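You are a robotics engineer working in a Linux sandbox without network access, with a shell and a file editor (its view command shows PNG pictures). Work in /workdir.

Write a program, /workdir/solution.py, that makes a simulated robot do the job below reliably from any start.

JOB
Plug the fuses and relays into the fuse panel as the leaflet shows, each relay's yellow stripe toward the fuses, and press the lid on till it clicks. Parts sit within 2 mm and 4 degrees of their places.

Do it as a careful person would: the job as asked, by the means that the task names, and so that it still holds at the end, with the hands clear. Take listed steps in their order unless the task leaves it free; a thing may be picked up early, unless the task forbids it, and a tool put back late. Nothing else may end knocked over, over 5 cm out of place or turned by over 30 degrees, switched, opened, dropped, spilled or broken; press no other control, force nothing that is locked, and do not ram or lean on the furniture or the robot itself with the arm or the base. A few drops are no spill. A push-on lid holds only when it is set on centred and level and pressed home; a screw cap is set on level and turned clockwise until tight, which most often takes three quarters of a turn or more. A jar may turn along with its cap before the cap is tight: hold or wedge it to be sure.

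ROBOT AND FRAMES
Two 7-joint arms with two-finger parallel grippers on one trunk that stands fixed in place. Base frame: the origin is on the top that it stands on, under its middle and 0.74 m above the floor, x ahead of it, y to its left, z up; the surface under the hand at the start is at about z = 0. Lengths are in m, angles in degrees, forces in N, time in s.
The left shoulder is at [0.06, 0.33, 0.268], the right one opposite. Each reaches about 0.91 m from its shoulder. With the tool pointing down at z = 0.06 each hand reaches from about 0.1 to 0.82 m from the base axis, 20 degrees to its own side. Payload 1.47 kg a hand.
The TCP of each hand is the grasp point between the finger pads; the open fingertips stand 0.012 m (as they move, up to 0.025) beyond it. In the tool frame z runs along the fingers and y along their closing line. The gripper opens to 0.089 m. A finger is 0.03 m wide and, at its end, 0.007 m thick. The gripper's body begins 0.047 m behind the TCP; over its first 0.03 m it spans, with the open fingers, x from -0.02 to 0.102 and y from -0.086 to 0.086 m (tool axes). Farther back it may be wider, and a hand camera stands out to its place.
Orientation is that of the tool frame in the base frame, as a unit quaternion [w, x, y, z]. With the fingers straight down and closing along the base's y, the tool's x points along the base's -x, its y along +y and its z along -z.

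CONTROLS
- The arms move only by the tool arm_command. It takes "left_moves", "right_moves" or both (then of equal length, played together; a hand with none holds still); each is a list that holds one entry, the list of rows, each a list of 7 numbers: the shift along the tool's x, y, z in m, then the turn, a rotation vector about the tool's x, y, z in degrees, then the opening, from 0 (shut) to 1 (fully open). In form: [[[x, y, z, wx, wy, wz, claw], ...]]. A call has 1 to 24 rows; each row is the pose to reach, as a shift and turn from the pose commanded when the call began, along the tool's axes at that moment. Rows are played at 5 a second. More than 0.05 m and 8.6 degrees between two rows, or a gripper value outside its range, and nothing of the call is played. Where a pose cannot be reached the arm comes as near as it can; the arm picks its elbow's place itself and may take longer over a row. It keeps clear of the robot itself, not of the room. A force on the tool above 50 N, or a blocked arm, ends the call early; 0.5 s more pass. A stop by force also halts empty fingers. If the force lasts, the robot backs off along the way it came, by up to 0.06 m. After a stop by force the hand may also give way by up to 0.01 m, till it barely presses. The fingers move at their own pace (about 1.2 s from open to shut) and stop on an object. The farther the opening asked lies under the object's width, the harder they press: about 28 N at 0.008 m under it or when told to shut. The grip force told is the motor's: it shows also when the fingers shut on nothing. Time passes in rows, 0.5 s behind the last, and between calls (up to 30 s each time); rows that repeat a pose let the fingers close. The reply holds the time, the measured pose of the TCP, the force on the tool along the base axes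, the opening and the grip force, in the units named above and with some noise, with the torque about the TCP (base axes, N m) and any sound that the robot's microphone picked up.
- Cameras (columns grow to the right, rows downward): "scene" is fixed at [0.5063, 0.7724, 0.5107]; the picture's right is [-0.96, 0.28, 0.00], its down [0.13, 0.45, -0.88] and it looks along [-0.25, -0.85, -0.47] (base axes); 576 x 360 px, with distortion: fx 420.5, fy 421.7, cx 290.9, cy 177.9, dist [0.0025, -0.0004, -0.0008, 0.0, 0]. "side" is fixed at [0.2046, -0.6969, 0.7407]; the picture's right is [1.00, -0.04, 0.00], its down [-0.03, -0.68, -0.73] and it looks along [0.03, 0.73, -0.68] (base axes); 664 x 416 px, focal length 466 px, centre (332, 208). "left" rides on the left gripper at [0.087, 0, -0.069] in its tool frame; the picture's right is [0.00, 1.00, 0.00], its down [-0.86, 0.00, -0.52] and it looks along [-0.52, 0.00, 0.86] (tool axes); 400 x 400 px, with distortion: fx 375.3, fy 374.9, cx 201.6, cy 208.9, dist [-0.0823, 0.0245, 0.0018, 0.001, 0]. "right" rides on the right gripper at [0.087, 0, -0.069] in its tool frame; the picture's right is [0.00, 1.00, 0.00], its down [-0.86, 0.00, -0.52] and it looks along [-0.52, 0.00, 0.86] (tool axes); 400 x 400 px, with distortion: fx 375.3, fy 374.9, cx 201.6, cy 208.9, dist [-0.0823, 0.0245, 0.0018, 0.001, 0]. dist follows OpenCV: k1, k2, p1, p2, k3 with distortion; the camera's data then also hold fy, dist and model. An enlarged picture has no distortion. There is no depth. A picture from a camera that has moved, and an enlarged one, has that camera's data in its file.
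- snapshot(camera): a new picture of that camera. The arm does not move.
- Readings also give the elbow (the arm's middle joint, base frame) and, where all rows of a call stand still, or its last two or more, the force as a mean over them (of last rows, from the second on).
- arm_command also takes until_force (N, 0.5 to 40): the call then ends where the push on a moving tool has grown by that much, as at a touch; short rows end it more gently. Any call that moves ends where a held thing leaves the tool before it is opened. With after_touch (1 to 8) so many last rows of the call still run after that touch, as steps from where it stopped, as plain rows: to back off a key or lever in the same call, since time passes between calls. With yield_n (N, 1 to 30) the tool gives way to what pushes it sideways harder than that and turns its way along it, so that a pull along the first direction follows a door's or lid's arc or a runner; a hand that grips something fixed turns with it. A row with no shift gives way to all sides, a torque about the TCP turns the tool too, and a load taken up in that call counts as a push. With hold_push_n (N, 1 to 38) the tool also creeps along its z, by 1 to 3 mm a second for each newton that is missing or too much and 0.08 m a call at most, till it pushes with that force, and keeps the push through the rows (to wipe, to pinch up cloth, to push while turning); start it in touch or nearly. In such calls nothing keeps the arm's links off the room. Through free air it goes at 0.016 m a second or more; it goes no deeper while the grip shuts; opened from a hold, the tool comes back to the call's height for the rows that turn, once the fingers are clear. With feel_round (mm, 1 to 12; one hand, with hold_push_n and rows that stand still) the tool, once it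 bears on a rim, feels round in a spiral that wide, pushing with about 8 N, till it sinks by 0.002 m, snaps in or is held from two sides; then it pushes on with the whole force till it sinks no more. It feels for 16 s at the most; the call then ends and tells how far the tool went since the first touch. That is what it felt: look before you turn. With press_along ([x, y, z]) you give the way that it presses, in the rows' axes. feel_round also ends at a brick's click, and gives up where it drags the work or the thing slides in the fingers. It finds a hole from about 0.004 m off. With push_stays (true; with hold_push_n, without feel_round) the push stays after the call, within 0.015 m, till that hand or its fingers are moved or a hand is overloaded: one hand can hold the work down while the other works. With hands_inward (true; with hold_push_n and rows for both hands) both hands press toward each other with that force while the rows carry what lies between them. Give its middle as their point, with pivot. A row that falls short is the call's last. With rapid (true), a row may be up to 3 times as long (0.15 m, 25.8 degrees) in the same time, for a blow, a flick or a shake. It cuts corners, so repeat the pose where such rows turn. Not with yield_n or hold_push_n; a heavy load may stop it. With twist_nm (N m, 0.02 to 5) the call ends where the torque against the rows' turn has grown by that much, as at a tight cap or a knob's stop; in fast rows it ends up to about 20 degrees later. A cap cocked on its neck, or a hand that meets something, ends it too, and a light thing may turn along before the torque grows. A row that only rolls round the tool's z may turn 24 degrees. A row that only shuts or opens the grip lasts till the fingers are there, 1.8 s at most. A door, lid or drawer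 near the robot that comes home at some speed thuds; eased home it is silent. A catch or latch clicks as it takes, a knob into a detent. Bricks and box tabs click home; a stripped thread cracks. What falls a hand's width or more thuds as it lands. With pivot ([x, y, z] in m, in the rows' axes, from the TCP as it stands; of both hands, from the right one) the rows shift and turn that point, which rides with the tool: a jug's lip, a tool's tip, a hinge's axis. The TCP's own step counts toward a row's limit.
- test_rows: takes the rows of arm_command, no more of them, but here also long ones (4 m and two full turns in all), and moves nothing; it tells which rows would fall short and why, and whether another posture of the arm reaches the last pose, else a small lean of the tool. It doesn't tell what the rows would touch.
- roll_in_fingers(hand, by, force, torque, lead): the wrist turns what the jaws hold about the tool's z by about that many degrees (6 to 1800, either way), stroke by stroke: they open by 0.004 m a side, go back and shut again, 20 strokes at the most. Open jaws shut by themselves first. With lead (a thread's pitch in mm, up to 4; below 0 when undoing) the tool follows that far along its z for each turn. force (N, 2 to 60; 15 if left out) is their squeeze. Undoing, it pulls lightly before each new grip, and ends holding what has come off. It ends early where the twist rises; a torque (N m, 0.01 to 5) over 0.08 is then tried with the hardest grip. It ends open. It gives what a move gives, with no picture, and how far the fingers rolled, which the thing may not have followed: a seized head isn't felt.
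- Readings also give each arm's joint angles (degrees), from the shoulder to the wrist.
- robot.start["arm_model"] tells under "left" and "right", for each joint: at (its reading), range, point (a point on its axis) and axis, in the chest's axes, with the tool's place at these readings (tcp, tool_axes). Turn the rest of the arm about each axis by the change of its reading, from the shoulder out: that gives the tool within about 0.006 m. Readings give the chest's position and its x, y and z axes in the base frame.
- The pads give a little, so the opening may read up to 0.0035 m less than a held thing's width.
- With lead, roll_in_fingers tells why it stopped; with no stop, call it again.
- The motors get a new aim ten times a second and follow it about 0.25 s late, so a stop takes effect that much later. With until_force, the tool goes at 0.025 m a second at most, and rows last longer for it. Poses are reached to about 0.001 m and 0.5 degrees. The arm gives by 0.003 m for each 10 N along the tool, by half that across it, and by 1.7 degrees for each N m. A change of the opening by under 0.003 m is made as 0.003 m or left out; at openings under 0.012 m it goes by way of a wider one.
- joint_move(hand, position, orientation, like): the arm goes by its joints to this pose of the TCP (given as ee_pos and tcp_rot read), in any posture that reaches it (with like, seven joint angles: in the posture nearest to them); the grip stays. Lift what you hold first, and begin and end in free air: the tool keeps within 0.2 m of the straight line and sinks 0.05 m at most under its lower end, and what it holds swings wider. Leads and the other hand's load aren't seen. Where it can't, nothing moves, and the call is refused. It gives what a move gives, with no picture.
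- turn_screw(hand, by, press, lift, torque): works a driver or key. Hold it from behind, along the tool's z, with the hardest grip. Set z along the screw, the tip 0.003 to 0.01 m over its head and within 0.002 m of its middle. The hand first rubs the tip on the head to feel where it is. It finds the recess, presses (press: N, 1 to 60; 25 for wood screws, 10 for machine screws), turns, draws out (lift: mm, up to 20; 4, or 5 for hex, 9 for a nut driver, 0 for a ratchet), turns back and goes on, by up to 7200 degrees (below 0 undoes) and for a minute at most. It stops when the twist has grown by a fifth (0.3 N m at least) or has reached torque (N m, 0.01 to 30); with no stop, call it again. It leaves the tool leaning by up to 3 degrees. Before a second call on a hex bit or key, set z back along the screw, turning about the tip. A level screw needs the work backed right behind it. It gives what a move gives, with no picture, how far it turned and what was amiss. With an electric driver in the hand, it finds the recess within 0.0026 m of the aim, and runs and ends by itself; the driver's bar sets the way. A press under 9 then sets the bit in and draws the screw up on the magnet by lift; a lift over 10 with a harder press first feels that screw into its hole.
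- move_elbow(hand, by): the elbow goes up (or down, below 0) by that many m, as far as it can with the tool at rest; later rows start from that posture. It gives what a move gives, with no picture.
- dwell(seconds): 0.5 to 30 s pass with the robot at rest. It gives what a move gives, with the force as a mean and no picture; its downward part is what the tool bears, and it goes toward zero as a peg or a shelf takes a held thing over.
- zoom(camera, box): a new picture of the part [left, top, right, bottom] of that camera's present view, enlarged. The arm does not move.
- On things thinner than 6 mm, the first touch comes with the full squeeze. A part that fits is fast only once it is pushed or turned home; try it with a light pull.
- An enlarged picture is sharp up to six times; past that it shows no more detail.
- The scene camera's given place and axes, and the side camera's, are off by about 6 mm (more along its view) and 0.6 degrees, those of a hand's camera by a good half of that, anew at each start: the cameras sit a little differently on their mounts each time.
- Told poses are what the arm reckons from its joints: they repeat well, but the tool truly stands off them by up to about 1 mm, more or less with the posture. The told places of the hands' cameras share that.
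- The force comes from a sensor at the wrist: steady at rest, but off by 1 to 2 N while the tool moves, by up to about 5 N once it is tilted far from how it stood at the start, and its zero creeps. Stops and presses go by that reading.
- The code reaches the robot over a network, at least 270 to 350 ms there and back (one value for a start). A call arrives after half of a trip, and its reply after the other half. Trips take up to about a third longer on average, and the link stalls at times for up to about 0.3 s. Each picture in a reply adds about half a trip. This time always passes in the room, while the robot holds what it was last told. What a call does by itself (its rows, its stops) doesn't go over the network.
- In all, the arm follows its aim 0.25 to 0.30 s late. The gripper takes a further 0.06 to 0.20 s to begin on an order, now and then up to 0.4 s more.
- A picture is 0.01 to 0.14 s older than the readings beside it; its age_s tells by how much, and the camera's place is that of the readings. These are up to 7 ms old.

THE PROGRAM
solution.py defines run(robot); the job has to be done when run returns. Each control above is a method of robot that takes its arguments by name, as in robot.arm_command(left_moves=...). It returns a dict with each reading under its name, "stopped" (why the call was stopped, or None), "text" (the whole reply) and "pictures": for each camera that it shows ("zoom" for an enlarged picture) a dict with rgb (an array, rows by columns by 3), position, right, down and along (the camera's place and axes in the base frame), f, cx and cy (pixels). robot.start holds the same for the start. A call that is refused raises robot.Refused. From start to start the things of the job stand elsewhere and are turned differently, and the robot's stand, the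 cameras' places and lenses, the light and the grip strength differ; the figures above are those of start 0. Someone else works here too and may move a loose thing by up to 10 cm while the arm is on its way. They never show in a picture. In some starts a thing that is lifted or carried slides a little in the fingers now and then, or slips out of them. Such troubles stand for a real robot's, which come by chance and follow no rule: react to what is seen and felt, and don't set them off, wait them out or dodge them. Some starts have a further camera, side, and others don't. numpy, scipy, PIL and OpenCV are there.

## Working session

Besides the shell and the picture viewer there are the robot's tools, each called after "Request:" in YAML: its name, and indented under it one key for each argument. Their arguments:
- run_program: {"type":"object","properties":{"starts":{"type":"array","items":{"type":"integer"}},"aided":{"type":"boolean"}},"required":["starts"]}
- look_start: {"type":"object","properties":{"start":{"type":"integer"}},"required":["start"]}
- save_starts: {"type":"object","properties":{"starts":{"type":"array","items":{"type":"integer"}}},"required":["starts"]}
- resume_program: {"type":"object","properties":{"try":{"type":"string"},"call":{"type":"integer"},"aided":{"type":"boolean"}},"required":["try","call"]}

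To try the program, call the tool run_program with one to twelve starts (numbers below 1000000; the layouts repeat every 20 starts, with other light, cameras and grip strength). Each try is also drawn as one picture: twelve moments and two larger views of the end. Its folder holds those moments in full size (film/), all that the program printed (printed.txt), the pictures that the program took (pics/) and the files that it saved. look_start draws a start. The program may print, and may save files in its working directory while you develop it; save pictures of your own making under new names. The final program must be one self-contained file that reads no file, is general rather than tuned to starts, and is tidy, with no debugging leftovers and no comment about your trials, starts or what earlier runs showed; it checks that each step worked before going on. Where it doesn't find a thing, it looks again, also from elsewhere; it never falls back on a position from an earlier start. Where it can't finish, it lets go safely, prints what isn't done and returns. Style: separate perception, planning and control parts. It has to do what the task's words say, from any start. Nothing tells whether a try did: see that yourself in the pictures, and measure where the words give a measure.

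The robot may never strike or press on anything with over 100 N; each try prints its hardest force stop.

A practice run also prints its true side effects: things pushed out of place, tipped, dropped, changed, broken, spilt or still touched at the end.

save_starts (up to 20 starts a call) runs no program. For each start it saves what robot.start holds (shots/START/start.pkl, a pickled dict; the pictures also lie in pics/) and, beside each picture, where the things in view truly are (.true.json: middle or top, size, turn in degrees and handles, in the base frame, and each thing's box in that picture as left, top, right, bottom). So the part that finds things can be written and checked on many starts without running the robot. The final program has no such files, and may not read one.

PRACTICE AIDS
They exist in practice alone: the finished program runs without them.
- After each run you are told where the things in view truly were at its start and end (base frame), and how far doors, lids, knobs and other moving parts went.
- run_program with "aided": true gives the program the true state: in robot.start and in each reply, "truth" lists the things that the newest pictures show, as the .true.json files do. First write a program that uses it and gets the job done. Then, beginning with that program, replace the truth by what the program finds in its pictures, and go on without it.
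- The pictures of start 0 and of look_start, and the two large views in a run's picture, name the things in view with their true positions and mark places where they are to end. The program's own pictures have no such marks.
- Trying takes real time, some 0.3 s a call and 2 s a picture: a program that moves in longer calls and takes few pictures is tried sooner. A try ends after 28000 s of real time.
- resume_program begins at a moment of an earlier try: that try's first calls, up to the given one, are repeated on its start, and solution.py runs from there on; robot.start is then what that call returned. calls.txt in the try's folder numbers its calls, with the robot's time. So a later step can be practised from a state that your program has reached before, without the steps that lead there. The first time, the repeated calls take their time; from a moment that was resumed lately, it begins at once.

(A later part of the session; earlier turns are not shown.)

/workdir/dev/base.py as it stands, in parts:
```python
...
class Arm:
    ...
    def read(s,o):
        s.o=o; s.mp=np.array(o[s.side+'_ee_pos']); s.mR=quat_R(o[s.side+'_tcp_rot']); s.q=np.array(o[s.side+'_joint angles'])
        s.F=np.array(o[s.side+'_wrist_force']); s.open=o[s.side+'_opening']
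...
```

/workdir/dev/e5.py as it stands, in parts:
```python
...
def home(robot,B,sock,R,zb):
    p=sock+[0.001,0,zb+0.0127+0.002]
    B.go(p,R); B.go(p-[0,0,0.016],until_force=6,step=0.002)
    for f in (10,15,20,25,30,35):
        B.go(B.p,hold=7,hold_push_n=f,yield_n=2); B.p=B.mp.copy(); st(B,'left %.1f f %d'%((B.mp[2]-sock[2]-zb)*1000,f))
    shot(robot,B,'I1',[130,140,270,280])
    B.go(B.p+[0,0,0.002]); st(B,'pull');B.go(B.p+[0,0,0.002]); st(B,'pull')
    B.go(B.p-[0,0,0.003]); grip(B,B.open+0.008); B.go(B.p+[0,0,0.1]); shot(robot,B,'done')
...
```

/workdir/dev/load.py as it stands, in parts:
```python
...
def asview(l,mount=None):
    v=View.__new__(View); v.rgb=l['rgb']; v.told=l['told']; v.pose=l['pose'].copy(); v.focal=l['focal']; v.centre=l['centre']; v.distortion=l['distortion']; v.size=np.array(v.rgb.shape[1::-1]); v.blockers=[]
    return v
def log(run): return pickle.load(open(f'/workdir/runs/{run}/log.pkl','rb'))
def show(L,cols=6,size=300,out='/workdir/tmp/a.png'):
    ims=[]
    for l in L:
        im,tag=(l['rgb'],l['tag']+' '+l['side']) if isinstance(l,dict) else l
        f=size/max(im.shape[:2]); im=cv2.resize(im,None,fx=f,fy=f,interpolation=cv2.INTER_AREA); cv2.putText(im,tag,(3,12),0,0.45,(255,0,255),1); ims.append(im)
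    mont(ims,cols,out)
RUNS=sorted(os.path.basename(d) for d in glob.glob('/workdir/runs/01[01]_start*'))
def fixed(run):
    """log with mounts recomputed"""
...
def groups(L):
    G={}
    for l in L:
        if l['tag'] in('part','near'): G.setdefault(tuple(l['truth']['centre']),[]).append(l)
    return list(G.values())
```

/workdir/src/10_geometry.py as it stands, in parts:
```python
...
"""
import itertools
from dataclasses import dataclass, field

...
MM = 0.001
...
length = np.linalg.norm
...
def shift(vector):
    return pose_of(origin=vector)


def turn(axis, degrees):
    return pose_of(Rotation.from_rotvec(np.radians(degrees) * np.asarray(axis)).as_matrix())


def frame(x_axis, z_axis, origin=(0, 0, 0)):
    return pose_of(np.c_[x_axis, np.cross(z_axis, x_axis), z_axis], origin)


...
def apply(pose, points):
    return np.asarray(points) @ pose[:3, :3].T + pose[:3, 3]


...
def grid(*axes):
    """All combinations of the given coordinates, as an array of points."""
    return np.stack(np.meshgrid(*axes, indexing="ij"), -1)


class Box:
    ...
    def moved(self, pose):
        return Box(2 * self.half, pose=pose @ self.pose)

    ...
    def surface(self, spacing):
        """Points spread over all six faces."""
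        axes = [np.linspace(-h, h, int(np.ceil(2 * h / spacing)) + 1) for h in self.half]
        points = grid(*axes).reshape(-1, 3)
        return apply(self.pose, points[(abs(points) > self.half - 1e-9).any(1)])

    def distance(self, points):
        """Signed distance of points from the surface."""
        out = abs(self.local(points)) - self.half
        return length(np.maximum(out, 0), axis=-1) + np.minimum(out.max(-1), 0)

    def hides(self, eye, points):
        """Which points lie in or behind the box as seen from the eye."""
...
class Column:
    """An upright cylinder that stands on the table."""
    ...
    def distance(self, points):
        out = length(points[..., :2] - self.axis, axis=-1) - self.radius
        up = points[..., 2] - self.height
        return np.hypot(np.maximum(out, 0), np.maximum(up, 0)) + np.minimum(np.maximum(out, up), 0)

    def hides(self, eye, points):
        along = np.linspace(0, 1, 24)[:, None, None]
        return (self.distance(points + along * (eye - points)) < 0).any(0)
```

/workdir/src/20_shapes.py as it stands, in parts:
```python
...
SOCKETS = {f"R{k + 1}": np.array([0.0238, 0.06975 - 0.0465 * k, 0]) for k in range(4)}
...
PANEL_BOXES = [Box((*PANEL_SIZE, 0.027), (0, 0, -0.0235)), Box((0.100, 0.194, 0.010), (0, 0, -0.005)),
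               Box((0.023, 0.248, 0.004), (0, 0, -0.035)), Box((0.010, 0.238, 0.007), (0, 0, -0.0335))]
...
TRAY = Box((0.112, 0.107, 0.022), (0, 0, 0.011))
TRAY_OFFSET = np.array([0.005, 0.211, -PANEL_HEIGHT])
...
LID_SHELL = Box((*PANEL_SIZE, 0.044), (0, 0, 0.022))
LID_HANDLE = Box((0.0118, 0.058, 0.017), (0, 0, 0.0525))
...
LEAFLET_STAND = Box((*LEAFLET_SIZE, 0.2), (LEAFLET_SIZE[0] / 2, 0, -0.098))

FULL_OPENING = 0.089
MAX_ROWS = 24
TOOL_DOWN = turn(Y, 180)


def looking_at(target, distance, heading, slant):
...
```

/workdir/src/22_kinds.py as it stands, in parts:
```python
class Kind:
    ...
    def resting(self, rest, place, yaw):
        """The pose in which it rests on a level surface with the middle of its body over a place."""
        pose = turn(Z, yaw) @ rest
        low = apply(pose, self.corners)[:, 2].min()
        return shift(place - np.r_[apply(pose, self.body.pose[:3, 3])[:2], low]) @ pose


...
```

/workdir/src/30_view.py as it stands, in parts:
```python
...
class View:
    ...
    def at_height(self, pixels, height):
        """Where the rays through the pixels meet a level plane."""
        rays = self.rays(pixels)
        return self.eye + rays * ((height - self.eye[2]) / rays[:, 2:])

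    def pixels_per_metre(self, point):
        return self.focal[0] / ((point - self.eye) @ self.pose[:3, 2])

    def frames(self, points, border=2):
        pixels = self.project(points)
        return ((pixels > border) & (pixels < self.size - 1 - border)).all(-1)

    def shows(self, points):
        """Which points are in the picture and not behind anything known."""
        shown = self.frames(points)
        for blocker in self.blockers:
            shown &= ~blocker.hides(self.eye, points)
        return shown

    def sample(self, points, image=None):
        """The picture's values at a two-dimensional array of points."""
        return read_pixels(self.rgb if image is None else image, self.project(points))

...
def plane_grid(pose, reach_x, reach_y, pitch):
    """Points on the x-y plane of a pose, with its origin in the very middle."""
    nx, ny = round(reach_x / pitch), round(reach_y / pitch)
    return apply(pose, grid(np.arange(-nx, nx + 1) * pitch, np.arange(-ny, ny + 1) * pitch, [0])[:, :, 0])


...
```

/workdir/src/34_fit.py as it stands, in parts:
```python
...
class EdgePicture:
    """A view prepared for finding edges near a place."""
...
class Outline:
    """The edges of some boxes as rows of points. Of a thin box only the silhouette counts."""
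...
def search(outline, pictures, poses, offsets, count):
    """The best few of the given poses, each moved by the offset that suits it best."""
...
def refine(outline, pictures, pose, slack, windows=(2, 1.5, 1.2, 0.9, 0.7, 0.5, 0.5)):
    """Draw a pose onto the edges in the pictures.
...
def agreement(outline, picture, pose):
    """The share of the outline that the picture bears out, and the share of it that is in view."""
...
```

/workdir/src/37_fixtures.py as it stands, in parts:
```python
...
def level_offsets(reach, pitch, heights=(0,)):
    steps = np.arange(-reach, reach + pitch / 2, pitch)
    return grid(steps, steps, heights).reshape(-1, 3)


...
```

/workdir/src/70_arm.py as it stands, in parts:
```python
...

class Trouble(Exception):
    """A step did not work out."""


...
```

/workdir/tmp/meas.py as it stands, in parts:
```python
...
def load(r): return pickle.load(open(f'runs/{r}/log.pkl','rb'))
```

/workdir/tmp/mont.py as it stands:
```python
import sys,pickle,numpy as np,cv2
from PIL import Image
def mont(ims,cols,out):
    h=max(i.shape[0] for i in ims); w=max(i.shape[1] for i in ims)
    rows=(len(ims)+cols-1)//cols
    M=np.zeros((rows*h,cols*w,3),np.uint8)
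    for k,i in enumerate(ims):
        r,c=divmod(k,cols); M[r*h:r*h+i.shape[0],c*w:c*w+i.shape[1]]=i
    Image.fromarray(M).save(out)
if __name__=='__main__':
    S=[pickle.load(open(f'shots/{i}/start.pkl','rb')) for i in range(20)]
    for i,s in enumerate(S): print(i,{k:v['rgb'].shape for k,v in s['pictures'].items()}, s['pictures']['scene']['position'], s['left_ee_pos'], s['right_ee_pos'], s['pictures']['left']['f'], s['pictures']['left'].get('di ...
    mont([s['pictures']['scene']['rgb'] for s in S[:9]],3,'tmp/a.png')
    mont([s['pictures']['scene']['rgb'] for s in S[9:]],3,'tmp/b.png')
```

```bash
cd /workdir; cat >> src/36_parts.py <<'EOF'

OUTLINES = {kind: Outline(kind.boxes) for kind in (FUSE, RELAY)}
LOOSE = np.array([5 * MM] * 3 + [8] * 3)


def rate_part(kind, pictures, pose):
    """How well the pictures bear a part out; what is hidden counts a little against it."""
    rates, shares = np.array([agreement(OUTLINES[kind], picture, pose) for picture in pictures]).T
    return rates @ shares / max(shares.sum(), 0.7)


def fit_part(views, place, kinds, reach=0.016):
    """The part that rests near a place, in any way: how well it fits, its kind and its pose."""
    pictures = [EdgePicture(view, place) for view in views]
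    offsets = level_offsets(reach, 2 * MM, (0, 4 * MM))
    slack = LOOSE if len(views) > 1 else LOOSE * [1, 1, 1, 0.5, 0.5, 0.5]
    fits = []
    for kind in kinds:
        poses = [kind.resting(rest, place, yaw) for rest, span in kind.rests for yaw in range(0, span, 10)]
        for rough in search(OUTLINES[kind], pictures, poses, offsets, 4):
            for roll in range(0, 360 if kind is RELAY else 1, 90):
                pose = refine(OUTLINES[kind], pictures, rough @ turn(Z, roll), slack)
                fits.append((rate_part(kind, pictures, pose), kind, pose))
    return max(fits, key=lambda fit: fit[0])


def sample_colour(view, kind, pose):
    """The colour of a part's upper face and that of the table round it, or None if unseen."""
    body = kind.body.moved(pose)
    points = Box(2 * body.half - 4 * MM, pose=body.pose).surface(1.5 * MM)
    axis = abs(pose[2, :3]).argmax()
    local = body.local(points)
    local = local[local[:, axis] * np.sign(pose[2, axis]) > body.half[axis] - 2.1 * MM]
    local[:, axis] = body.half[axis] * np.sign(pose[2, axis])
    face = apply(body.pose, local)
    ring = level_offsets(0.036, 3 * MM) + body.pose[:3, 3] * [1, 1, 0]
    ring = ring[view.shows(ring) & (np.min([box.moved(pose).distance(ring) for box in kind.boxes], 0) > 4 * MM)]
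    ring = ring[~body.hides(view.eye, ring)]
    if view.shows(face).mean() < 0.8 or len(ring) < 40:
        return None
    return np.array([np.median(view.sample(points[None])[0], axis=0) for points in (face, ring)])
EOF
cat > tmp/t11.py <<'EOF'
exec(open('dev/load.py').read())
D={}
for r in RUNS:
    L,p=fixed(r); D[r]=[]
    blockers=[b.moved(p) for b in PANEL_BOXES]+[TRAY.moved(p@shift(TRAY_OFFSET*[1,s,1])) for s in(1,-1)]+[Column(0.06,s*0.33,0.065,0.33) for s in(1,-1)]+[Column(0,0,0.07,0.12)]
    S=[asview(l) for l in L if l['tag']=='survey']
    for g in groups(L):
        t=g[0]['truth']; c=np.array(t['centre']); V=[asview(l) for l in g]; V=[v for v in V if v.pixels_per_metre(c)>2500 and v.frames(c,100)]
        for v in V+S: v.blockers=blockers
        s,k,f=fit_part(V,c*[1,1,0],[FUSE if 'fuse' in t['name'] else RELAY],0.006)
        cols=[sample_colour(v,k,f) for v in V]; cs=[sample_colour(v,k,f) for v in S]
        D[r].append(dict(kind=k.letter,pose=f,score=s,n=len(V),cols=[c for c in cols if c is not None],survey=[c for c in cs if c is not None],img=V[0].rgb,truth=t))
pickle.dump(D,open('tmp/parts.pkl','wb'))
EOF
time python3 tmp/t11.py; cat > tmp/t12.py <<'EOF'
import pickle,numpy as np
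np.set_printoptions(precision=2,suppress=True,linewidth=200)
D=pickle.load(open('tmp/parts.pkl','rb')); PL=pickle.load(open('tmp/plans.pkl','rb'))
def hue(c): return np.degrees(np.arctan2((c[1]-c[2])*0.866,c[0]-(c[1]+c[2])/2))
for r in D:
    out=[]
    for d in D[r]:
        C=np.array(d['cols']+d['survey']); 
        h=np.median([hue(c[0]) for c in C]); ch=np.ptp(C[:,0],axis=1); 
        if d['kind']=='F' and -25<h<45: out.append((0,h,'%d:ch%d-%d/%.2f-%.2f'%(h,ch.min(),ch.max(),(ch/C[:,1,1]).min(),(ch/C[:,1,1]).max())))
        if d['kind']=='R' and np.median(ch)<35 and np.median(ch/C[:,0].max(1))<0.35: v=C[:,0].mean(1); out.append((1,v.mean(),'v%d-%d/%.2f-%.2f'%(v.min(),v.max(),(v/C[:,1,1]).min(),(v/C[:,1,1]).max())))
    print(r[-2:],*[o[2] for o in sorted(out)],'| plan',*['%d:%d'%(hue(PL[r][k]),np.ptp(PL[r][k])) for k in('F1','F4','F5')],PL[r]['R2'].mean().round(),PL[r]['R4'].mean().round())
E=[]
for r in D:
    for d in D[r]:
        t=d['truth']; E.append((d['n'],np.degrees(np.arccos(-d['pose'][2,2]))-t['tilt'],d['score']))
E=np.array(E); 
for n in(1,2,3): print(n,(E[:,0]==n).sum(),np.percentile(abs(E[E[:,0]==n,1]),[50,90,100]),np.percentile(E[E[:,0]==n,2],[0,10,50]))
EOF
python3 tmp/t12.py
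```

```text
20 -3:ch67-72/1.13-1.37 22:ch26-52/0.18-0.72 34:ch57-159/0.39-1.32 v113-145/1.11-1.15 v228-237/2.28-2.74 | plan 3:95 22:141 26:38 208.0 110.0
23 0:ch120-147/1.29-1.99 17:ch35-66/0.45-0.67 29:ch147-170/0.95-1.29 v131-149/1.21-1.30 v237-255/2.22-2.55 | plan 4:128 30:161 23:70 251.0 159.0
21 -3:ch37-124/0.32-0.78 17:ch8-51/0.19-0.37 31:ch133-162/0.88-1.17 v133-161/1.02-1.22 v236-255/2.16-2.25 | plan 3:95 21:147 26:40 205.0 105.0
22 -1:ch118-130/0.91-1.03 11:ch9-33/0.11-0.29 18:ch143-160/1.92-2.35 v128-142/1.18-1.24 v212-247/2.06-2.26 | plan 3:91 23:134 26:36 191.0 100.0
24 0:ch130-143/0.70-0.80 24:ch51-81/0.32-0.46 28:ch135-153/0.94-1.11 v104-155/1.24-1.34 v227-255/2.11-3.50 | plan 5:109 25:141 24:56 190.0 104.0
25 -2:ch115-126/0.68-1.06 7:ch6-25/0.09-0.35 21:ch108-158/0.94-1.78 v206-238/2.34-3.41 | plan 0:73 25:118 28:25 185.0 96.0
28 1:ch99-137/1.16-2.06 20:ch57-77/0.55-0.60 28:ch139-177/1.05-1.88 v132-152/1.29-1.43 v130-242/1.52-2.37 | plan 2:93 24:133 25:39 192.0 101.0
29 0:ch92-145/0.81-1.46 22:ch53-72/0.41-0.55 30:ch35-165/0.34-1.32 v68-167/1.49-3.25 v123-214/1.00-7.24 | plan 2:86 26:130 29:35 198.0 114.0
32 0:ch86-97/0.84-1.20 18:ch20-33/0.44-0.74 24:ch125-181/1.34-2.06 v75-143/0.83-1.28 v215-235/2.26-2.42 | plan 1:83 21:127 23:33 187.0 96.0
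34 0:ch132-145/0.81-0.99 20:ch32-60/0.35-0.52 29:ch3-128/0.07-0.84 v118-170/1.18-1.30 v223-254/1.99-2.56 | plan 1:91 23:136 23:38 203.0 112.0
35 0:ch117-136/0.70-0.75 18:ch32-37/0.35-0.40 32:ch51-102/0.32-0.63 v91-104/1.29-1.40 v197-215/2.68-2.86 | plan -1:46 21:86 33:11 133.0 48.0
39 -4:ch76-134/0.51-0.80 13:ch27-50/0.15-0.31 25:ch84-103/0.58-0.77 v254-255/1.49-2.07 | plan 3:95 22:140 25:40 193.0 94.0
1 2 [1.81 2.4  2.55] [0.93 0.93 0.95]
2 60 [1.12 3.38 5.66] [0.56 0.84 0.9 ]
3 58 [1.38 4.01 4.91] [0.7  0.8  0.89]
real	1m38.981s
user	1m36.358s
sys	0m1.982s
```

```bash
cd /workdir; python3 - <<'EOF'
s=open('src/20_shapes.py').read()
a=s.index('FULL_OPENING')
s=s[:a]+'''# The camera post between the arms and the arms' own pedestals.
ROBOT_BODY = [Column(0, 0, 0.053, 0.08), Box((0.203, 0.060, 0.04), (-0.0285, 0, 0.095)),
              Column(-0.01, 0, 0.026, 0.8), Column(0.06, 0.33, 0.066, 0.34), Column(0.06, -0.33, 0.066, 0.34)]

FULL_OPENING = 0.089
PAD_HALF_WIDTH = 0.015
TOOL_DOWN = turn(Y, 180)


def finger_reach(opening):
    """How far the fingertips stand beyond the tool's centre point."""
    return float(np.interp(opening, (0.025, 0.04, 0.06, FULL_OPENING), (0.025, 0.024, 0.021, 0.012)))


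def finger_boxes(opening):
    tip, inner = finger_reach(opening), opening / 2
    return [Box(size, (0, side * (inner + out), tip - back))
            for side in (-1, 1)
            for size, out, back in (((0.030, 0.007, 0.042), 0.0035, 0.021),
                                    ((0.022, 0.006, 0.035), 0.010, 0.0285),
                                    ((0.024, 0.022, 0.030), 0.011, 0.052))]


def palm_boxes(opening):
    """The knuckles, the gripper's body, the box on its back and the camera."""
    return [Box((0.024, opening + 0.104, 0.040), (0, 0, -0.055)), Box((0.080, 0.116, 0.2), (0, 0, -0.146)),
            Box((0.030, 0.040, 0.045), (-0.047, 0, -0.102)), Box((0.075, 0.050, 0.060), (0.075, 0, -0.09))]


@functools.cache
def hand_points(opening_mm):
    """Points on the surface of a hand, in its tool frame."""
    return np.concatenate([box.surface(5 * MM) for box in finger_boxes(opening_mm * MM)]
                          + [box.surface(20 * MM) for box in palm_boxes(opening_mm * MM)])

'''
open('src/20_shapes.py','w').write(s)
s=open('src/10_geometry.py').read()
s=s.replace("import itertools\n","import functools\nimport itertools\n")
open('src/10_geometry.py','w').write(s)
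s=open('src/70_arm.py').read()
s=s.replace('''class Trouble(Exception):''','''MAX_ROWS = 24


class Trouble(Exception):''').replace("-\n\n\nMAX_ROWS","-\n\nMAX_ROWS")
open('src/70_arm.py','w').write(s)
s=open('src/36_parts.py').read()
a=s.index('def sample_colour')
s=s[:a]+'''def face_points(pose, reach_x, reach_y):
    return plane_grid(pose, reach_x, reach_y, MM).reshape(-1, 3)


def colour_at(view, points, percentile=50):
    return np.percentile(view.sample(points[None])[0], percentile, axis=0)


def sample_colour(view, kind, pose):
    """The colour of a part's upper face and the brightness of the table round it, or None."""
    body = kind.body.moved(pose)
    axis = abs(pose[2, :3]).argmax()
    local = grid(*[[np.sign(pose[2, k]) * half] if k == axis else np.linspace(-1, 1, 9) * (half - 2 * MM)
                   for k, half in enumerate(body.half)])
    face = apply(body.pose, local.reshape(-1, 3))
    ring = level_offsets(0.039, 3 * MM) + body.pose[:3, 3] * [1, 1, 0]
    ring = ring[view.shows(ring) & (body.distance(ring) > 8 * MM) & ~body.hides(view.eye, ring)]
    if view.shows(face).mean() < 0.9 or len(ring) < 30:
        return None
    return colour_at(view, face), colour_at(view, ring, 65)[1]


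def find_stripe(view, pose):
    """A relay's pose, turned about its pins so that the stripe is on its -x side, or None."""
    turned = [pose @ turn(Z, roll) for roll in range(0, 360, 90)]
    yellow = []
    for guess in turned:
        points = face_points(guess @ shift((-0.0098, 0, -RELAY.size[2])), MM, 0.004)
        red, green, blue = colour_at(view, points) + 20
        yellow.append(np.log(min(red, green) / blue))
    second, first = np.sort(yellow)[-2:]
    return turned[np.argmax(yellow)] if first - second > 0.15 else None
'''
open('src/36_parts.py','w').write(s)
EOF
cat > src/40_scene.py <<'EOF'
# --------------------------------------------------------------------------------------------------
# Perception: what is known of the scene
# --------------------------------------------------------------------------------------------------


@dataclass(eq=False)
class Part:
    kind: Kind
    pose: np.ndarray
    samples: list = field(default_factory=list)
    inspected: bool = False

    @property
    def middle(self):
        return apply(self.pose, self.kind.body.pose[:3, 3])

    def boxes(self):
        return [box.moved(self.pose) for box in self.kind.boxes]

    def corners(self):
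        return apply(self.pose, self.kind.corners)

    def note_colour(self, view):
        sample = sample_colour(view, self.kind, self.pose)
        if sample is not None:
            self.samples.append(sample)


@dataclass
class Scene:
    panel: np.ndarray = None
    lid: np.ndarray = None
    leaflet: np.ndarray = None
    trays: list = field(default_factory=list)
    plan: dict = field(default_factory=dict)
    loose: list = field(default_factory=list)
    seated: dict = field(default_factory=dict)

    def socket(self, name):
        """The pose of a part that is pressed home."""
        return self.panel @ shift(SOCKETS[name]) @ PINS_DOWN

    def supports(self):
        """All that a part could come to lie on."""
        boxes = [TRAY.moved(tray) for tray in self.trays]
        boxes += [part.kind.body.moved(part.pose) for part in self.seated.values()]
        if self.panel is not None:
            boxes += [box.moved(self.panel) for box in PANEL_BOXES]
        if self.lid is not None:
            boxes += [LID_SHELL.moved(self.lid), LID_HANDLE.moved(self.lid)]
        return boxes

    def tall_things(self):
        return ROBOT_BODY + ([] if self.leaflet is None else [LEAFLET_STAND.moved(self.leaflet)])

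    def fixtures(self):
        return self.supports() + self.tall_things()

    def obstacles(self, but=None):
        return self.fixtures() + [box for part in self.loose if part is not but for box in part.boxes()]

    def missing(self, kind):
        """How many parts of a kind are neither seated nor known to lie about."""
        known = [*self.loose, *self.seated.values()]
        return sum(name[0] == kind.letter for name in SOCKETS) - sum(part.kind is kind for part in known)

    def ground_at(self, view, pixel):
        """The place under a part that shows at a pixel: on the table or on top of something."""
        for box in sorted(self.supports(), key=lambda box: -box.corners()[:, 2].max()):
            top = box.corners()[:, 2].max()
            place = view.at_height([pixel], top + 0.012)[0] - 0.012 * Z
            if top > 0.01 and box.distance(place - MM * Z) < 0:
                return place
        return view.at_height([pixel], 0.015)[0] * [1, 1, 0]

EOF
cat > src/52_assign.py <<'EOF'
# --------------------------------------------------------------------------------------------------
# Planning: which part goes into which socket
# --------------------------------------------------------------------------------------------------


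def colour_traits(rgb, light):
    """Hue (as a direction), saturation, and the logarithms of chroma and lightness."""
    red, green, blue = rgb
    hue = np.array([red - (green + blue) / 2, 0.866 * (green - blue)])
    chroma = np.ptp(rgb)
    return np.r_[hue / (length(hue) + 1e-6), chroma / (max(rgb) + 1),
                 np.log([chroma + 12, max(rgb) + 5]) - 0.6 * np.log(light + 5)]


def colour_costs(swatches, parts):
    """How unlike each swatch and each part are. Both sets are judged against their own mean."""
    wanted = np.array([colour_traits(rgb, 0) for rgb in swatches])
    seen = np.array([np.median([colour_traits(*sample) for sample in part.samples], axis=0) for part in parts])
    for traits in (wanted, seen):
        traits[:, 3:] -= traits[:, 3:].mean(0)
    apart = (wanted[:, None] - seen) ** 2
    vivid = np.clip(wanted[:, 2:3] / 0.5, 0, 1) ** 4
    hue = 12 * np.log1p(apart[..., :2].sum(-1) * vivid / 0.8 ** 2)
    return hue + apart[..., 2:] @ (1 / np.square([0.25, 0.45, 0.3]))


def choose_part(scene, socket):
    """The loose part for a socket, its closest rival, and by how much it is the better choice."""
    names = [name for name in SOCKETS if name[0] == socket[0]]
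    parts = [part for part in [*scene.loose, *scene.seated.values()] if part.kind.letter == socket[0]]
    costs = colour_costs([scene.plan[name] for name in names], parts)
    rows = [k for k, name in enumerate(names) if name not in scene.seated]
    costs = costs[rows][:, :len(rows)]
    row = rows.index(names.index(socket))
    totals = []
    for column in range(len(rows)):
        rest = np.delete(np.delete(costs, row, 0), column, 1)
        totals.append(costs[row, column] + rest[linear_sum_assignment(rest)].sum())
    order = np.argsort(totals)
    if len(order) == 1:
        return parts[0], None, np.inf
    return parts[order[0]], parts[order[1]], totals[order[1]] - totals[order[0]]

EOF
cat > tmp/t13.py <<'EOF'
exec(open('dev/load.py').read())
D=pickle.load(open('tmp/parts.pkl','rb')); PL=pickle.load(open('tmp/plans.pkl','rb'))
ims=[];AG=[]
for r in RUNS:
    L,p=fixed(r); sc=Scene(panel=p,trays=[p@shift(TRAY_OFFSET*[1,s,1]) for s in(1,-1)],plan=PL[r])
    S=[asview(l) for l in L if l['tag']=='survey']
    for v,l in zip(S,[l for l in L if l['tag']=='survey']): v.blockers=sc.fixtures()+[b.moved(l['tcp']) for b in finger_boxes(l['opening'])]
    EP=[EdgePicture(v,v.eye*[1,1,0]) for v in S]
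    for d in D[r]:
        part=Part(FUSE if d['kind']=='F' else RELAY,d['pose']); part.img=d['img']; sc.loose.append(part)
        for v,e in zip(S,EP):
            if v.shows(part.corners()).mean()>0.5:
                f=refine(OUTLINES[part.kind],[e],part.pose,[2*MM]*3+[1]*3,(2,2,1.5,1)); a=rate_part(part.kind,[e],f); AG.append(a)
                if a>0.45: part.note_colour(v)
    out=[]
    for n in SOCKETS:
        a,b,m=choose_part(sc,n); out.append('%.0f(%d)'%(m,len(a.samples))); ims.append((a.img[80:320,80:320].copy(),r[-2:]))
    print(r[-2:],*out)
print(np.percentile(AG,[1,5,10,25,50,90]))
show(ims,20,80)
EOF
python3 tmp/t13.py
```

```text
numpy/_core/fromnumeric.py:3860: RuntimeWarning: Mean of empty slice.
  return _methods._mean(a, axis=axis, dtype=dtype,
numpy/_core/_methods.py:144: RuntimeWarning: invalid value encountered in scalar divide
  ret = ret.dtype.type(ret / rcount)
Traceback (most recent call last):
  File "/workdir/tmp/t13.py", line 17, in <module>
    a,b,m=choose_part(sc,n); out.append('%.0f(%d)'%(m,len(a.samples))); ims.append((a.img[80:320,80:320].copy(),r[-2:]))
          ~~~~~~~~~~~^^^^^^
  File "/workdir/src/52_assign.py", line 31, in choose_part
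    costs = colour_costs([scene.plan[name] for name in names], parts)
  File "/workdir/src/52_assign.py", line 18, in colour_costs
    seen = np.array([np.median([colour_traits(*sample) for sample in part.samples], axis=0) for part in parts])
ValueError: setting an array element with a sequence. The requested array has an inhomogeneous shape after 1 dimensions. The detected shape was (4,) + inhomogeneous part.
```

```bash
cd /workdir && ls -la . src dev && cat mk.sh && cat src/10_geometry.py src/20_shapes.py src/22_kinds.py
```

```text
.:
total 72
drwxr-xr-x 10 agent agent  4096 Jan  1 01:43 .
drwxr-xr-x 22 root  root   4096 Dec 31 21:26 ..
drwxr-xr-x  2 agent agent  4096 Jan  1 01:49 __pycache__
drwxr-xr-x  2 agent agent  4096 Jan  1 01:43 dev
-rwxr-xr-x  1 agent agent   392 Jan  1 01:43 mk.sh
drwxr-xr-x  2 agent agent  4096 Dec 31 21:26 pics
drwxr-xr-x 31 agent agent  4096 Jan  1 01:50 runs
drwxr-xr-x 22 agent agent  4096 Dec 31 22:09 shots
-rw-r--r--  1 agent agent 25669 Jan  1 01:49 solution.py
drwxr-xr-x  2 agent agent  4096 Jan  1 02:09 src
drwxr-xr-x  3 agent agent  4096 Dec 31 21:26 start0
drwxr-xr-x  2 agent agent  4096 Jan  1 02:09 tmp

dev:
total 60
drwxr-xr-x  2 agent agent 4096 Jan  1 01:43 .
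drwxr-xr-x 10 agent agent 4096 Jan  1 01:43 ..
-rw-r--r--  1 agent agent 1772 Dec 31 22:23 base.py
-rw-r--r--  1 agent agent 1111 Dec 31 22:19 cam.py
-rw-r--r--  1 agent agent 3355 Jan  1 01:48 collect.py
-rw-r--r--  1 agent agent  857 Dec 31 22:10 e1.py
-rw-r--r--  1 agent agent  793 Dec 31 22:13 e2.py
-rw-r--r--  1 agent agent 1990 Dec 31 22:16 e3.py
-rw-r--r--  1 agent agent 1654 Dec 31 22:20 e4.py
-rw-r--r--  1 agent agent 2573 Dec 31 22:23 e5.py
-rw-r--r--  1 agent agent 2144 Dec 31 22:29 e6.py
-rw-r--r--  1 agent agent 1407 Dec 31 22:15 kin.py
-rw-r--r--  1 agent agent 2420 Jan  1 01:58 load.py
-rw-r--r--  1 agent agent 1419 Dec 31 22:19 pan.py
-rw-r--r--  1 agent agent 1543 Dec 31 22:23 util.py

src:
total 80
drwxr-xr-x  2 agent agent 4096 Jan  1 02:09 .
drwxr-xr-x 10 agent agent 4096 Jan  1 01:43 ..
-rw-r--r--  1 agent agent 4728 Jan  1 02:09 10_geometry.py
-rw-r--r--  1 agent agent 3394 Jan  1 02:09 20_shapes.py
-rw-r--r--  1 agent agent 1543 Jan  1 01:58 22_kinds.py
-rw-r--r--  1 agent agent 4070 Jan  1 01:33 30_view.py
-rw-r--r--  1 agent agent 4364 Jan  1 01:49 32_panel.py
-rw-r--r--  1 agent agent 7557 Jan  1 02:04 34_fit.py
-rw-r--r--  1 agent agent 4827 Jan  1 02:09 36_parts.py
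-rw-r--r--  1 agent agent 5242 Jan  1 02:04 37_fixtures.py
-rw-r--r--  1 agent agent 2818 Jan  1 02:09 40_scene.py
-rw-r--r--  1 agent agent 3081 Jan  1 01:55 50_kinematics.py
-rw-r--r--  1 agent agent 2165 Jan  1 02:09 52_assign.py
-rw-r--r--  1 agent agent 4624 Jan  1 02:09 70_arm.py
#!/bin/bash
# mk.sh [extra files]: build solution.py from the modules
cd /workdir; for f in src/[1-8]*.py "$@"; do cat $f; echo; done | cat -s > /dev/null
python3 - "$@" <<'PY'
import sys,glob
fs=sorted(glob.glob('src/[1-8]*.py'))+sys.argv[1:]
open('solution.py','w').write('\n\n\n'.join(open(f).read().strip('\n') for f in fs)+'\n')
PY
python3 -m py_compile solution.py && wc -l solution.py
"""Plug the relays and fuses into the fuse panel as the leaflet shows and press the lid on.

The parts lie on their sides. One hand picks a part up by the pin end of its body, the other
takes it over by its head, holds it over its socket and presses it home. All places come from the
hand cameras, which are first calibrated on the slots of the panel.

The file has five parts: geometry, shapes, perception, planning and control; the job is last.
Lengths are in metres, angles in degrees, and a pose is a 4 x 4 matrix.
"""
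import functools
import itertools
from dataclasses import dataclass, field

import cv2
import numpy as np
from scipy.optimize import least_squares, linear_sum_assignment
from scipy.spatial.transform import Rotation

# --------------------------------------------------------------------------------------------------
# Geometry
# --------------------------------------------------------------------------------------------------

X, Y, Z = np.eye(3)
MM = 0.001
inverse = np.linalg.inv
length = np.linalg.norm


def pose_of(rotation=np.eye(3), origin=(0, 0, 0)):
    pose = np.eye(4)
    pose[:3, :3], pose[:3, 3] = rotation, origin
    return pose


def shift(vector):
    return pose_of(origin=vector)


def turn(axis, degrees):
    return pose_of(Rotation.from_rotvec(np.radians(degrees) * np.asarray(axis)).as_matrix())


def frame(x_axis, z_axis, origin=(0, 0, 0)):
    return pose_of(np.c_[x_axis, np.cross(z_axis, x_axis), z_axis], origin)


def upright(origin, yaw):
    return shift(origin) @ turn(Z, yaw)


def placed(pose, origin):
    """The same orientation at another origin."""
    return pose_of(pose[:3, :3], origin)


def apply(pose, points):
    return np.asarray(points) @ pose[:3, :3].T + pose[:3, 3]


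def step_pose(step):
    """The pose for a shift and a rotation vector (six numbers)."""
    return pose_of(Rotation.from_rotvec(np.radians(step[3:])).as_matrix(), step[:3])


def step_between(start, end):
    """The shift and rotation vector that lead from one pose to another, in the first one's axes."""
    relative = inverse(start) @ end
    return np.r_[relative[:3, 3], np.degrees(Rotation.from_matrix(relative[:3, :3]).as_rotvec())]


def gap_between(one, other):
    """Distance and angle between two poses."""
    step = step_between(one, other)
    return length(step[:3]), length(step[3:])


def yaw_of(pose):
    return np.degrees(np.arctan2(pose[1, 0], pose[0, 0]))


def angle_between(one, other):
    return np.degrees(np.arccos(np.clip(np.dot(one, other) / length(one) / length(other), -1, 1)))


def grid(*axes):
    """All combinations of the given coordinates, as an array of points."""
    return np.stack(np.meshgrid(*axes, indexing="ij"), -1)


class Box:
    def __init__(self, size, centre=(0, 0, 0), pose=np.eye(4)):
        self.half = np.asarray(size, float) / 2
        self.pose = pose @ shift(centre)

    def moved(self, pose):
        return Box(2 * self.half, pose=pose @ self.pose)

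    def local(self, points):
        return (points - self.pose[:3, 3]) @ self.pose[:3, :3]

    def corners(self):
        return apply(self.pose, grid(*[(-h, h) for h in self.half]).reshape(-1, 3))

    def surface(self, spacing):
        """Points spread over all six faces."""
        axes = [np.linspace(-h, h, int(np.ceil(2 * h / spacing)) + 1) for h in self.half]
        points = grid(*axes).reshape(-1, 3)
        return apply(self.pose, points[(abs(points) > self.half - 1e-9).any(1)])

    def distance(self, points):
        """Signed distance of points from the surface."""
        out = abs(self.local(points)) - self.half
        return length(np.maximum(out, 0), axis=-1) + np.minimum(out.max(-1), 0)

    def hides(self, eye, points):
        """Which points lie in or behind the box as seen from the eye."""
        start = self.local(eye)
        way = self.local(points) - start + 1e-12
        half = self.half - 0.05 * MM
        one, other = (-half - start) / way, (half - start) / way
        enter, leave = np.minimum(one, other).max(-1), np.maximum(one, other).min(-1)
        return (enter < leave) & (enter < 1) & (leave > 0)


class Column:
    """An upright cylinder that stands on the table."""

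    def __init__(self, x, y, radius, height):
        self.axis, self.radius, self.height = np.array([x, y]), radius, height

    def distance(self, points):
        out = length(points[..., :2] - self.axis, axis=-1) - self.radius
        up = points[..., 2] - self.height
        return np.hypot(np.maximum(out, 0), np.maximum(up, 0)) + np.minimum(np.maximum(out, up), 0)

    def hides(self, eye, points):
        along = np.linspace(0, 1, 24)[:, None, None]
        return (self.distance(points + along * (eye - points)) < 0).any(0)

# --------------------------------------------------------------------------------------------------
# Shapes
# --------------------------------------------------------------------------------------------------

# The panel's frame lies in the middle of its top, x from the fuses toward the relays.
PANEL_HEIGHT = 0.037
SOCKETS = {f"R{k + 1}": np.array([0.0238, 0.06975 - 0.0465 * k, 0]) for k in range(4)}
SOCKETS.update({f"F{k + 1}": np.array([-0.0243, 0.0775 - 0.031 * k, 0]) for k in range(6)})
PIN_OFFSET = 0.0083
# The white frames round the slots of a socket: x, y and the size along x and y.
SLOT_FRAMES = {
    "F": [(-PIN_OFFSET, 0, 0.0106, 0.004), (PIN_OFFSET, 0, 0.0106, 0.004)],
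    "R": [(-PIN_OFFSET, 0, 0.009, 0.004), (0, -PIN_OFFSET, 0.009, 0.004),
          (0, PIN_OFFSET, 0.009, 0.004), (PIN_OFFSET, 0, 0.004, 0.009)]}
SLOTS = np.array([np.r_[place[:2], 0, 0] + slot
                  for name, place in SOCKETS.items() for slot in SLOT_FRAMES[name[0]]])

PANEL_SIZE = np.array([0.110, 0.204])
PANEL_BOXES = [Box((*PANEL_SIZE, 0.027), (0, 0, -0.0235)), Box((0.100, 0.194, 0.010), (0, 0, -0.005)),
               Box((0.023, 0.248, 0.004), (0, 0, -0.035)), Box((0.010, 0.238, 0.007), (0, 0, -0.0335))]
# An empty wooden tray stands off each end of the panel, at about this offset.
TRAY = Box((0.112, 0.107, 0.022), (0, 0, 0.011))
TRAY_OFFSET = np.array([0.005, 0.211, -PANEL_HEIGHT])

# The lid's frame lies in the middle of its rim, y along its length.
LID_SHELL = Box((*PANEL_SIZE, 0.044), (0, 0, 0.022))
LID_HANDLE = Box((0.0118, 0.058, 0.017), (0, 0, 0.0525))
LID_SEAT = shift(-0.010 * Z)

# The leaflet's frame lies in the middle of its lower edge, x up its slanted face.
LEAFLET_SIZE = np.array([0.303, 0.420])
LEAFLET_SLANT = turn(Y, -61)
LEAFLET_STAND = Box((*LEAFLET_SIZE, 0.2), (LEAFLET_SIZE[0] / 2, 0, -0.098))

# The camera post between the arms and the arms' own pedestals.
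ROBOT_BODY = [Column(0, 0, 0.053, 0.08), Box((0.203, 0.060, 0.04), (-0.0285, 0, 0.095)),
              Column(-0.01, 0, 0.026, 0.8), Column(0.06, 0.33, 0.066, 0.34), Column(0.06, -0.33, 0.066, 0.34)]

FULL_OPENING = 0.089
PAD_HALF_WIDTH = 0.015
TOOL_DOWN = turn(Y, 180)


def finger_reach(opening):
    """How far the fingertips stand beyond the tool's centre point."""
    return float(np.interp(opening, (0.025, 0.04, 0.06, FULL_OPENING), (0.025, 0.024, 0.021, 0.012)))


def finger_boxes(opening):
    tip, inner = finger_reach(opening), opening / 2
    return [Box(size, (0, side * (inner + out), tip - back))
            for side in (-1, 1)
            for size, out, back in (((0.030, 0.007, 0.042), 0.0035, 0.021),
                                    ((0.022, 0.006, 0.035), 0.010, 0.0285),
                                    ((0.024, 0.022, 0.030), 0.011, 0.052))]


def palm_boxes(opening):
    """The knuckles, the gripper's body, the box on its back and the camera."""
    return [Box((0.024, opening + 0.104, 0.040), (0, 0, -0.055)), Box((0.080, 0.116, 0.2), (0, 0, -0.146)),
            Box((0.030, 0.040, 0.045), (-0.047, 0, -0.102)), Box((0.075, 0.050, 0.060), (0.075, 0, -0.09))]


@functools.cache
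def hand_points(opening_mm):
    """Points on the surface of a hand, in its tool frame."""
    return np.concatenate([box.surface(5 * MM) for box in finger_boxes(opening_mm * MM)]
                          + [box.surface(20 * MM) for box in palm_boxes(opening_mm * MM)])

class Kind:
    """A fuse or a relay. Its frame lies in the face with the pins, z along them.

    The x axis runs along a fuse's width, and from a relay's stripe to its crosswise pin.
    """

    def __init__(self, name, letter, size, pin_length, pins, rests):
        self.name, self.letter, self.size, self.pin_length = name, letter, np.array(size), pin_length
        self.body = Box(size, (0, 0, -size[2] / 2))
        self.pins = [Box((a, b, pin_length), (x, y, pin_length / 2)) for x, y, a, b in pins]
        self.boxes = [self.body, *self.pins]
        self.corners = np.concatenate([box.corners() for box in self.boxes])
        self.rests = rests

    def resting(self, rest, place, yaw):
        """The pose in which it rests on a level surface with the middle of its body over a place."""
        pose = turn(Z, yaw) @ rest
        low = apply(pose, self.corners)[:, 2].min()
        return shift(place - np.r_[apply(pose, self.body.pose[:3, 3])[:2], low]) @ pose


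FLAT, ON_EDGE = frame(Y, X), frame(Z, X)
PINS_UP, PINS_DOWN = np.eye(4), frame(X, -Z)
FUSE = Kind("fuse", "F", (0.0293, 0.0089, 0.0216), 0.0127,
            [(-PIN_OFFSET, 0, 0.008, 0.0008), (PIN_OFFSET, 0, 0.008, 0.0008)],
            [(FLAT, 360), (ON_EDGE, 360), (PINS_UP, 180)])
RELAY = Kind("relay", "R", (0.028, 0.028, 0.025), 0.012,
             [(-PIN_OFFSET, 0, 0.0063, 0.0008), (0, -PIN_OFFSET, 0.0063, 0.0008),
              (0, PIN_OFFSET, 0.0063, 0.0008), (PIN_OFFSET, 0, 0.0008, 0.0063)],
             [(FLAT, 360), (PINS_UP, 90), (PINS_DOWN, 90)])
```

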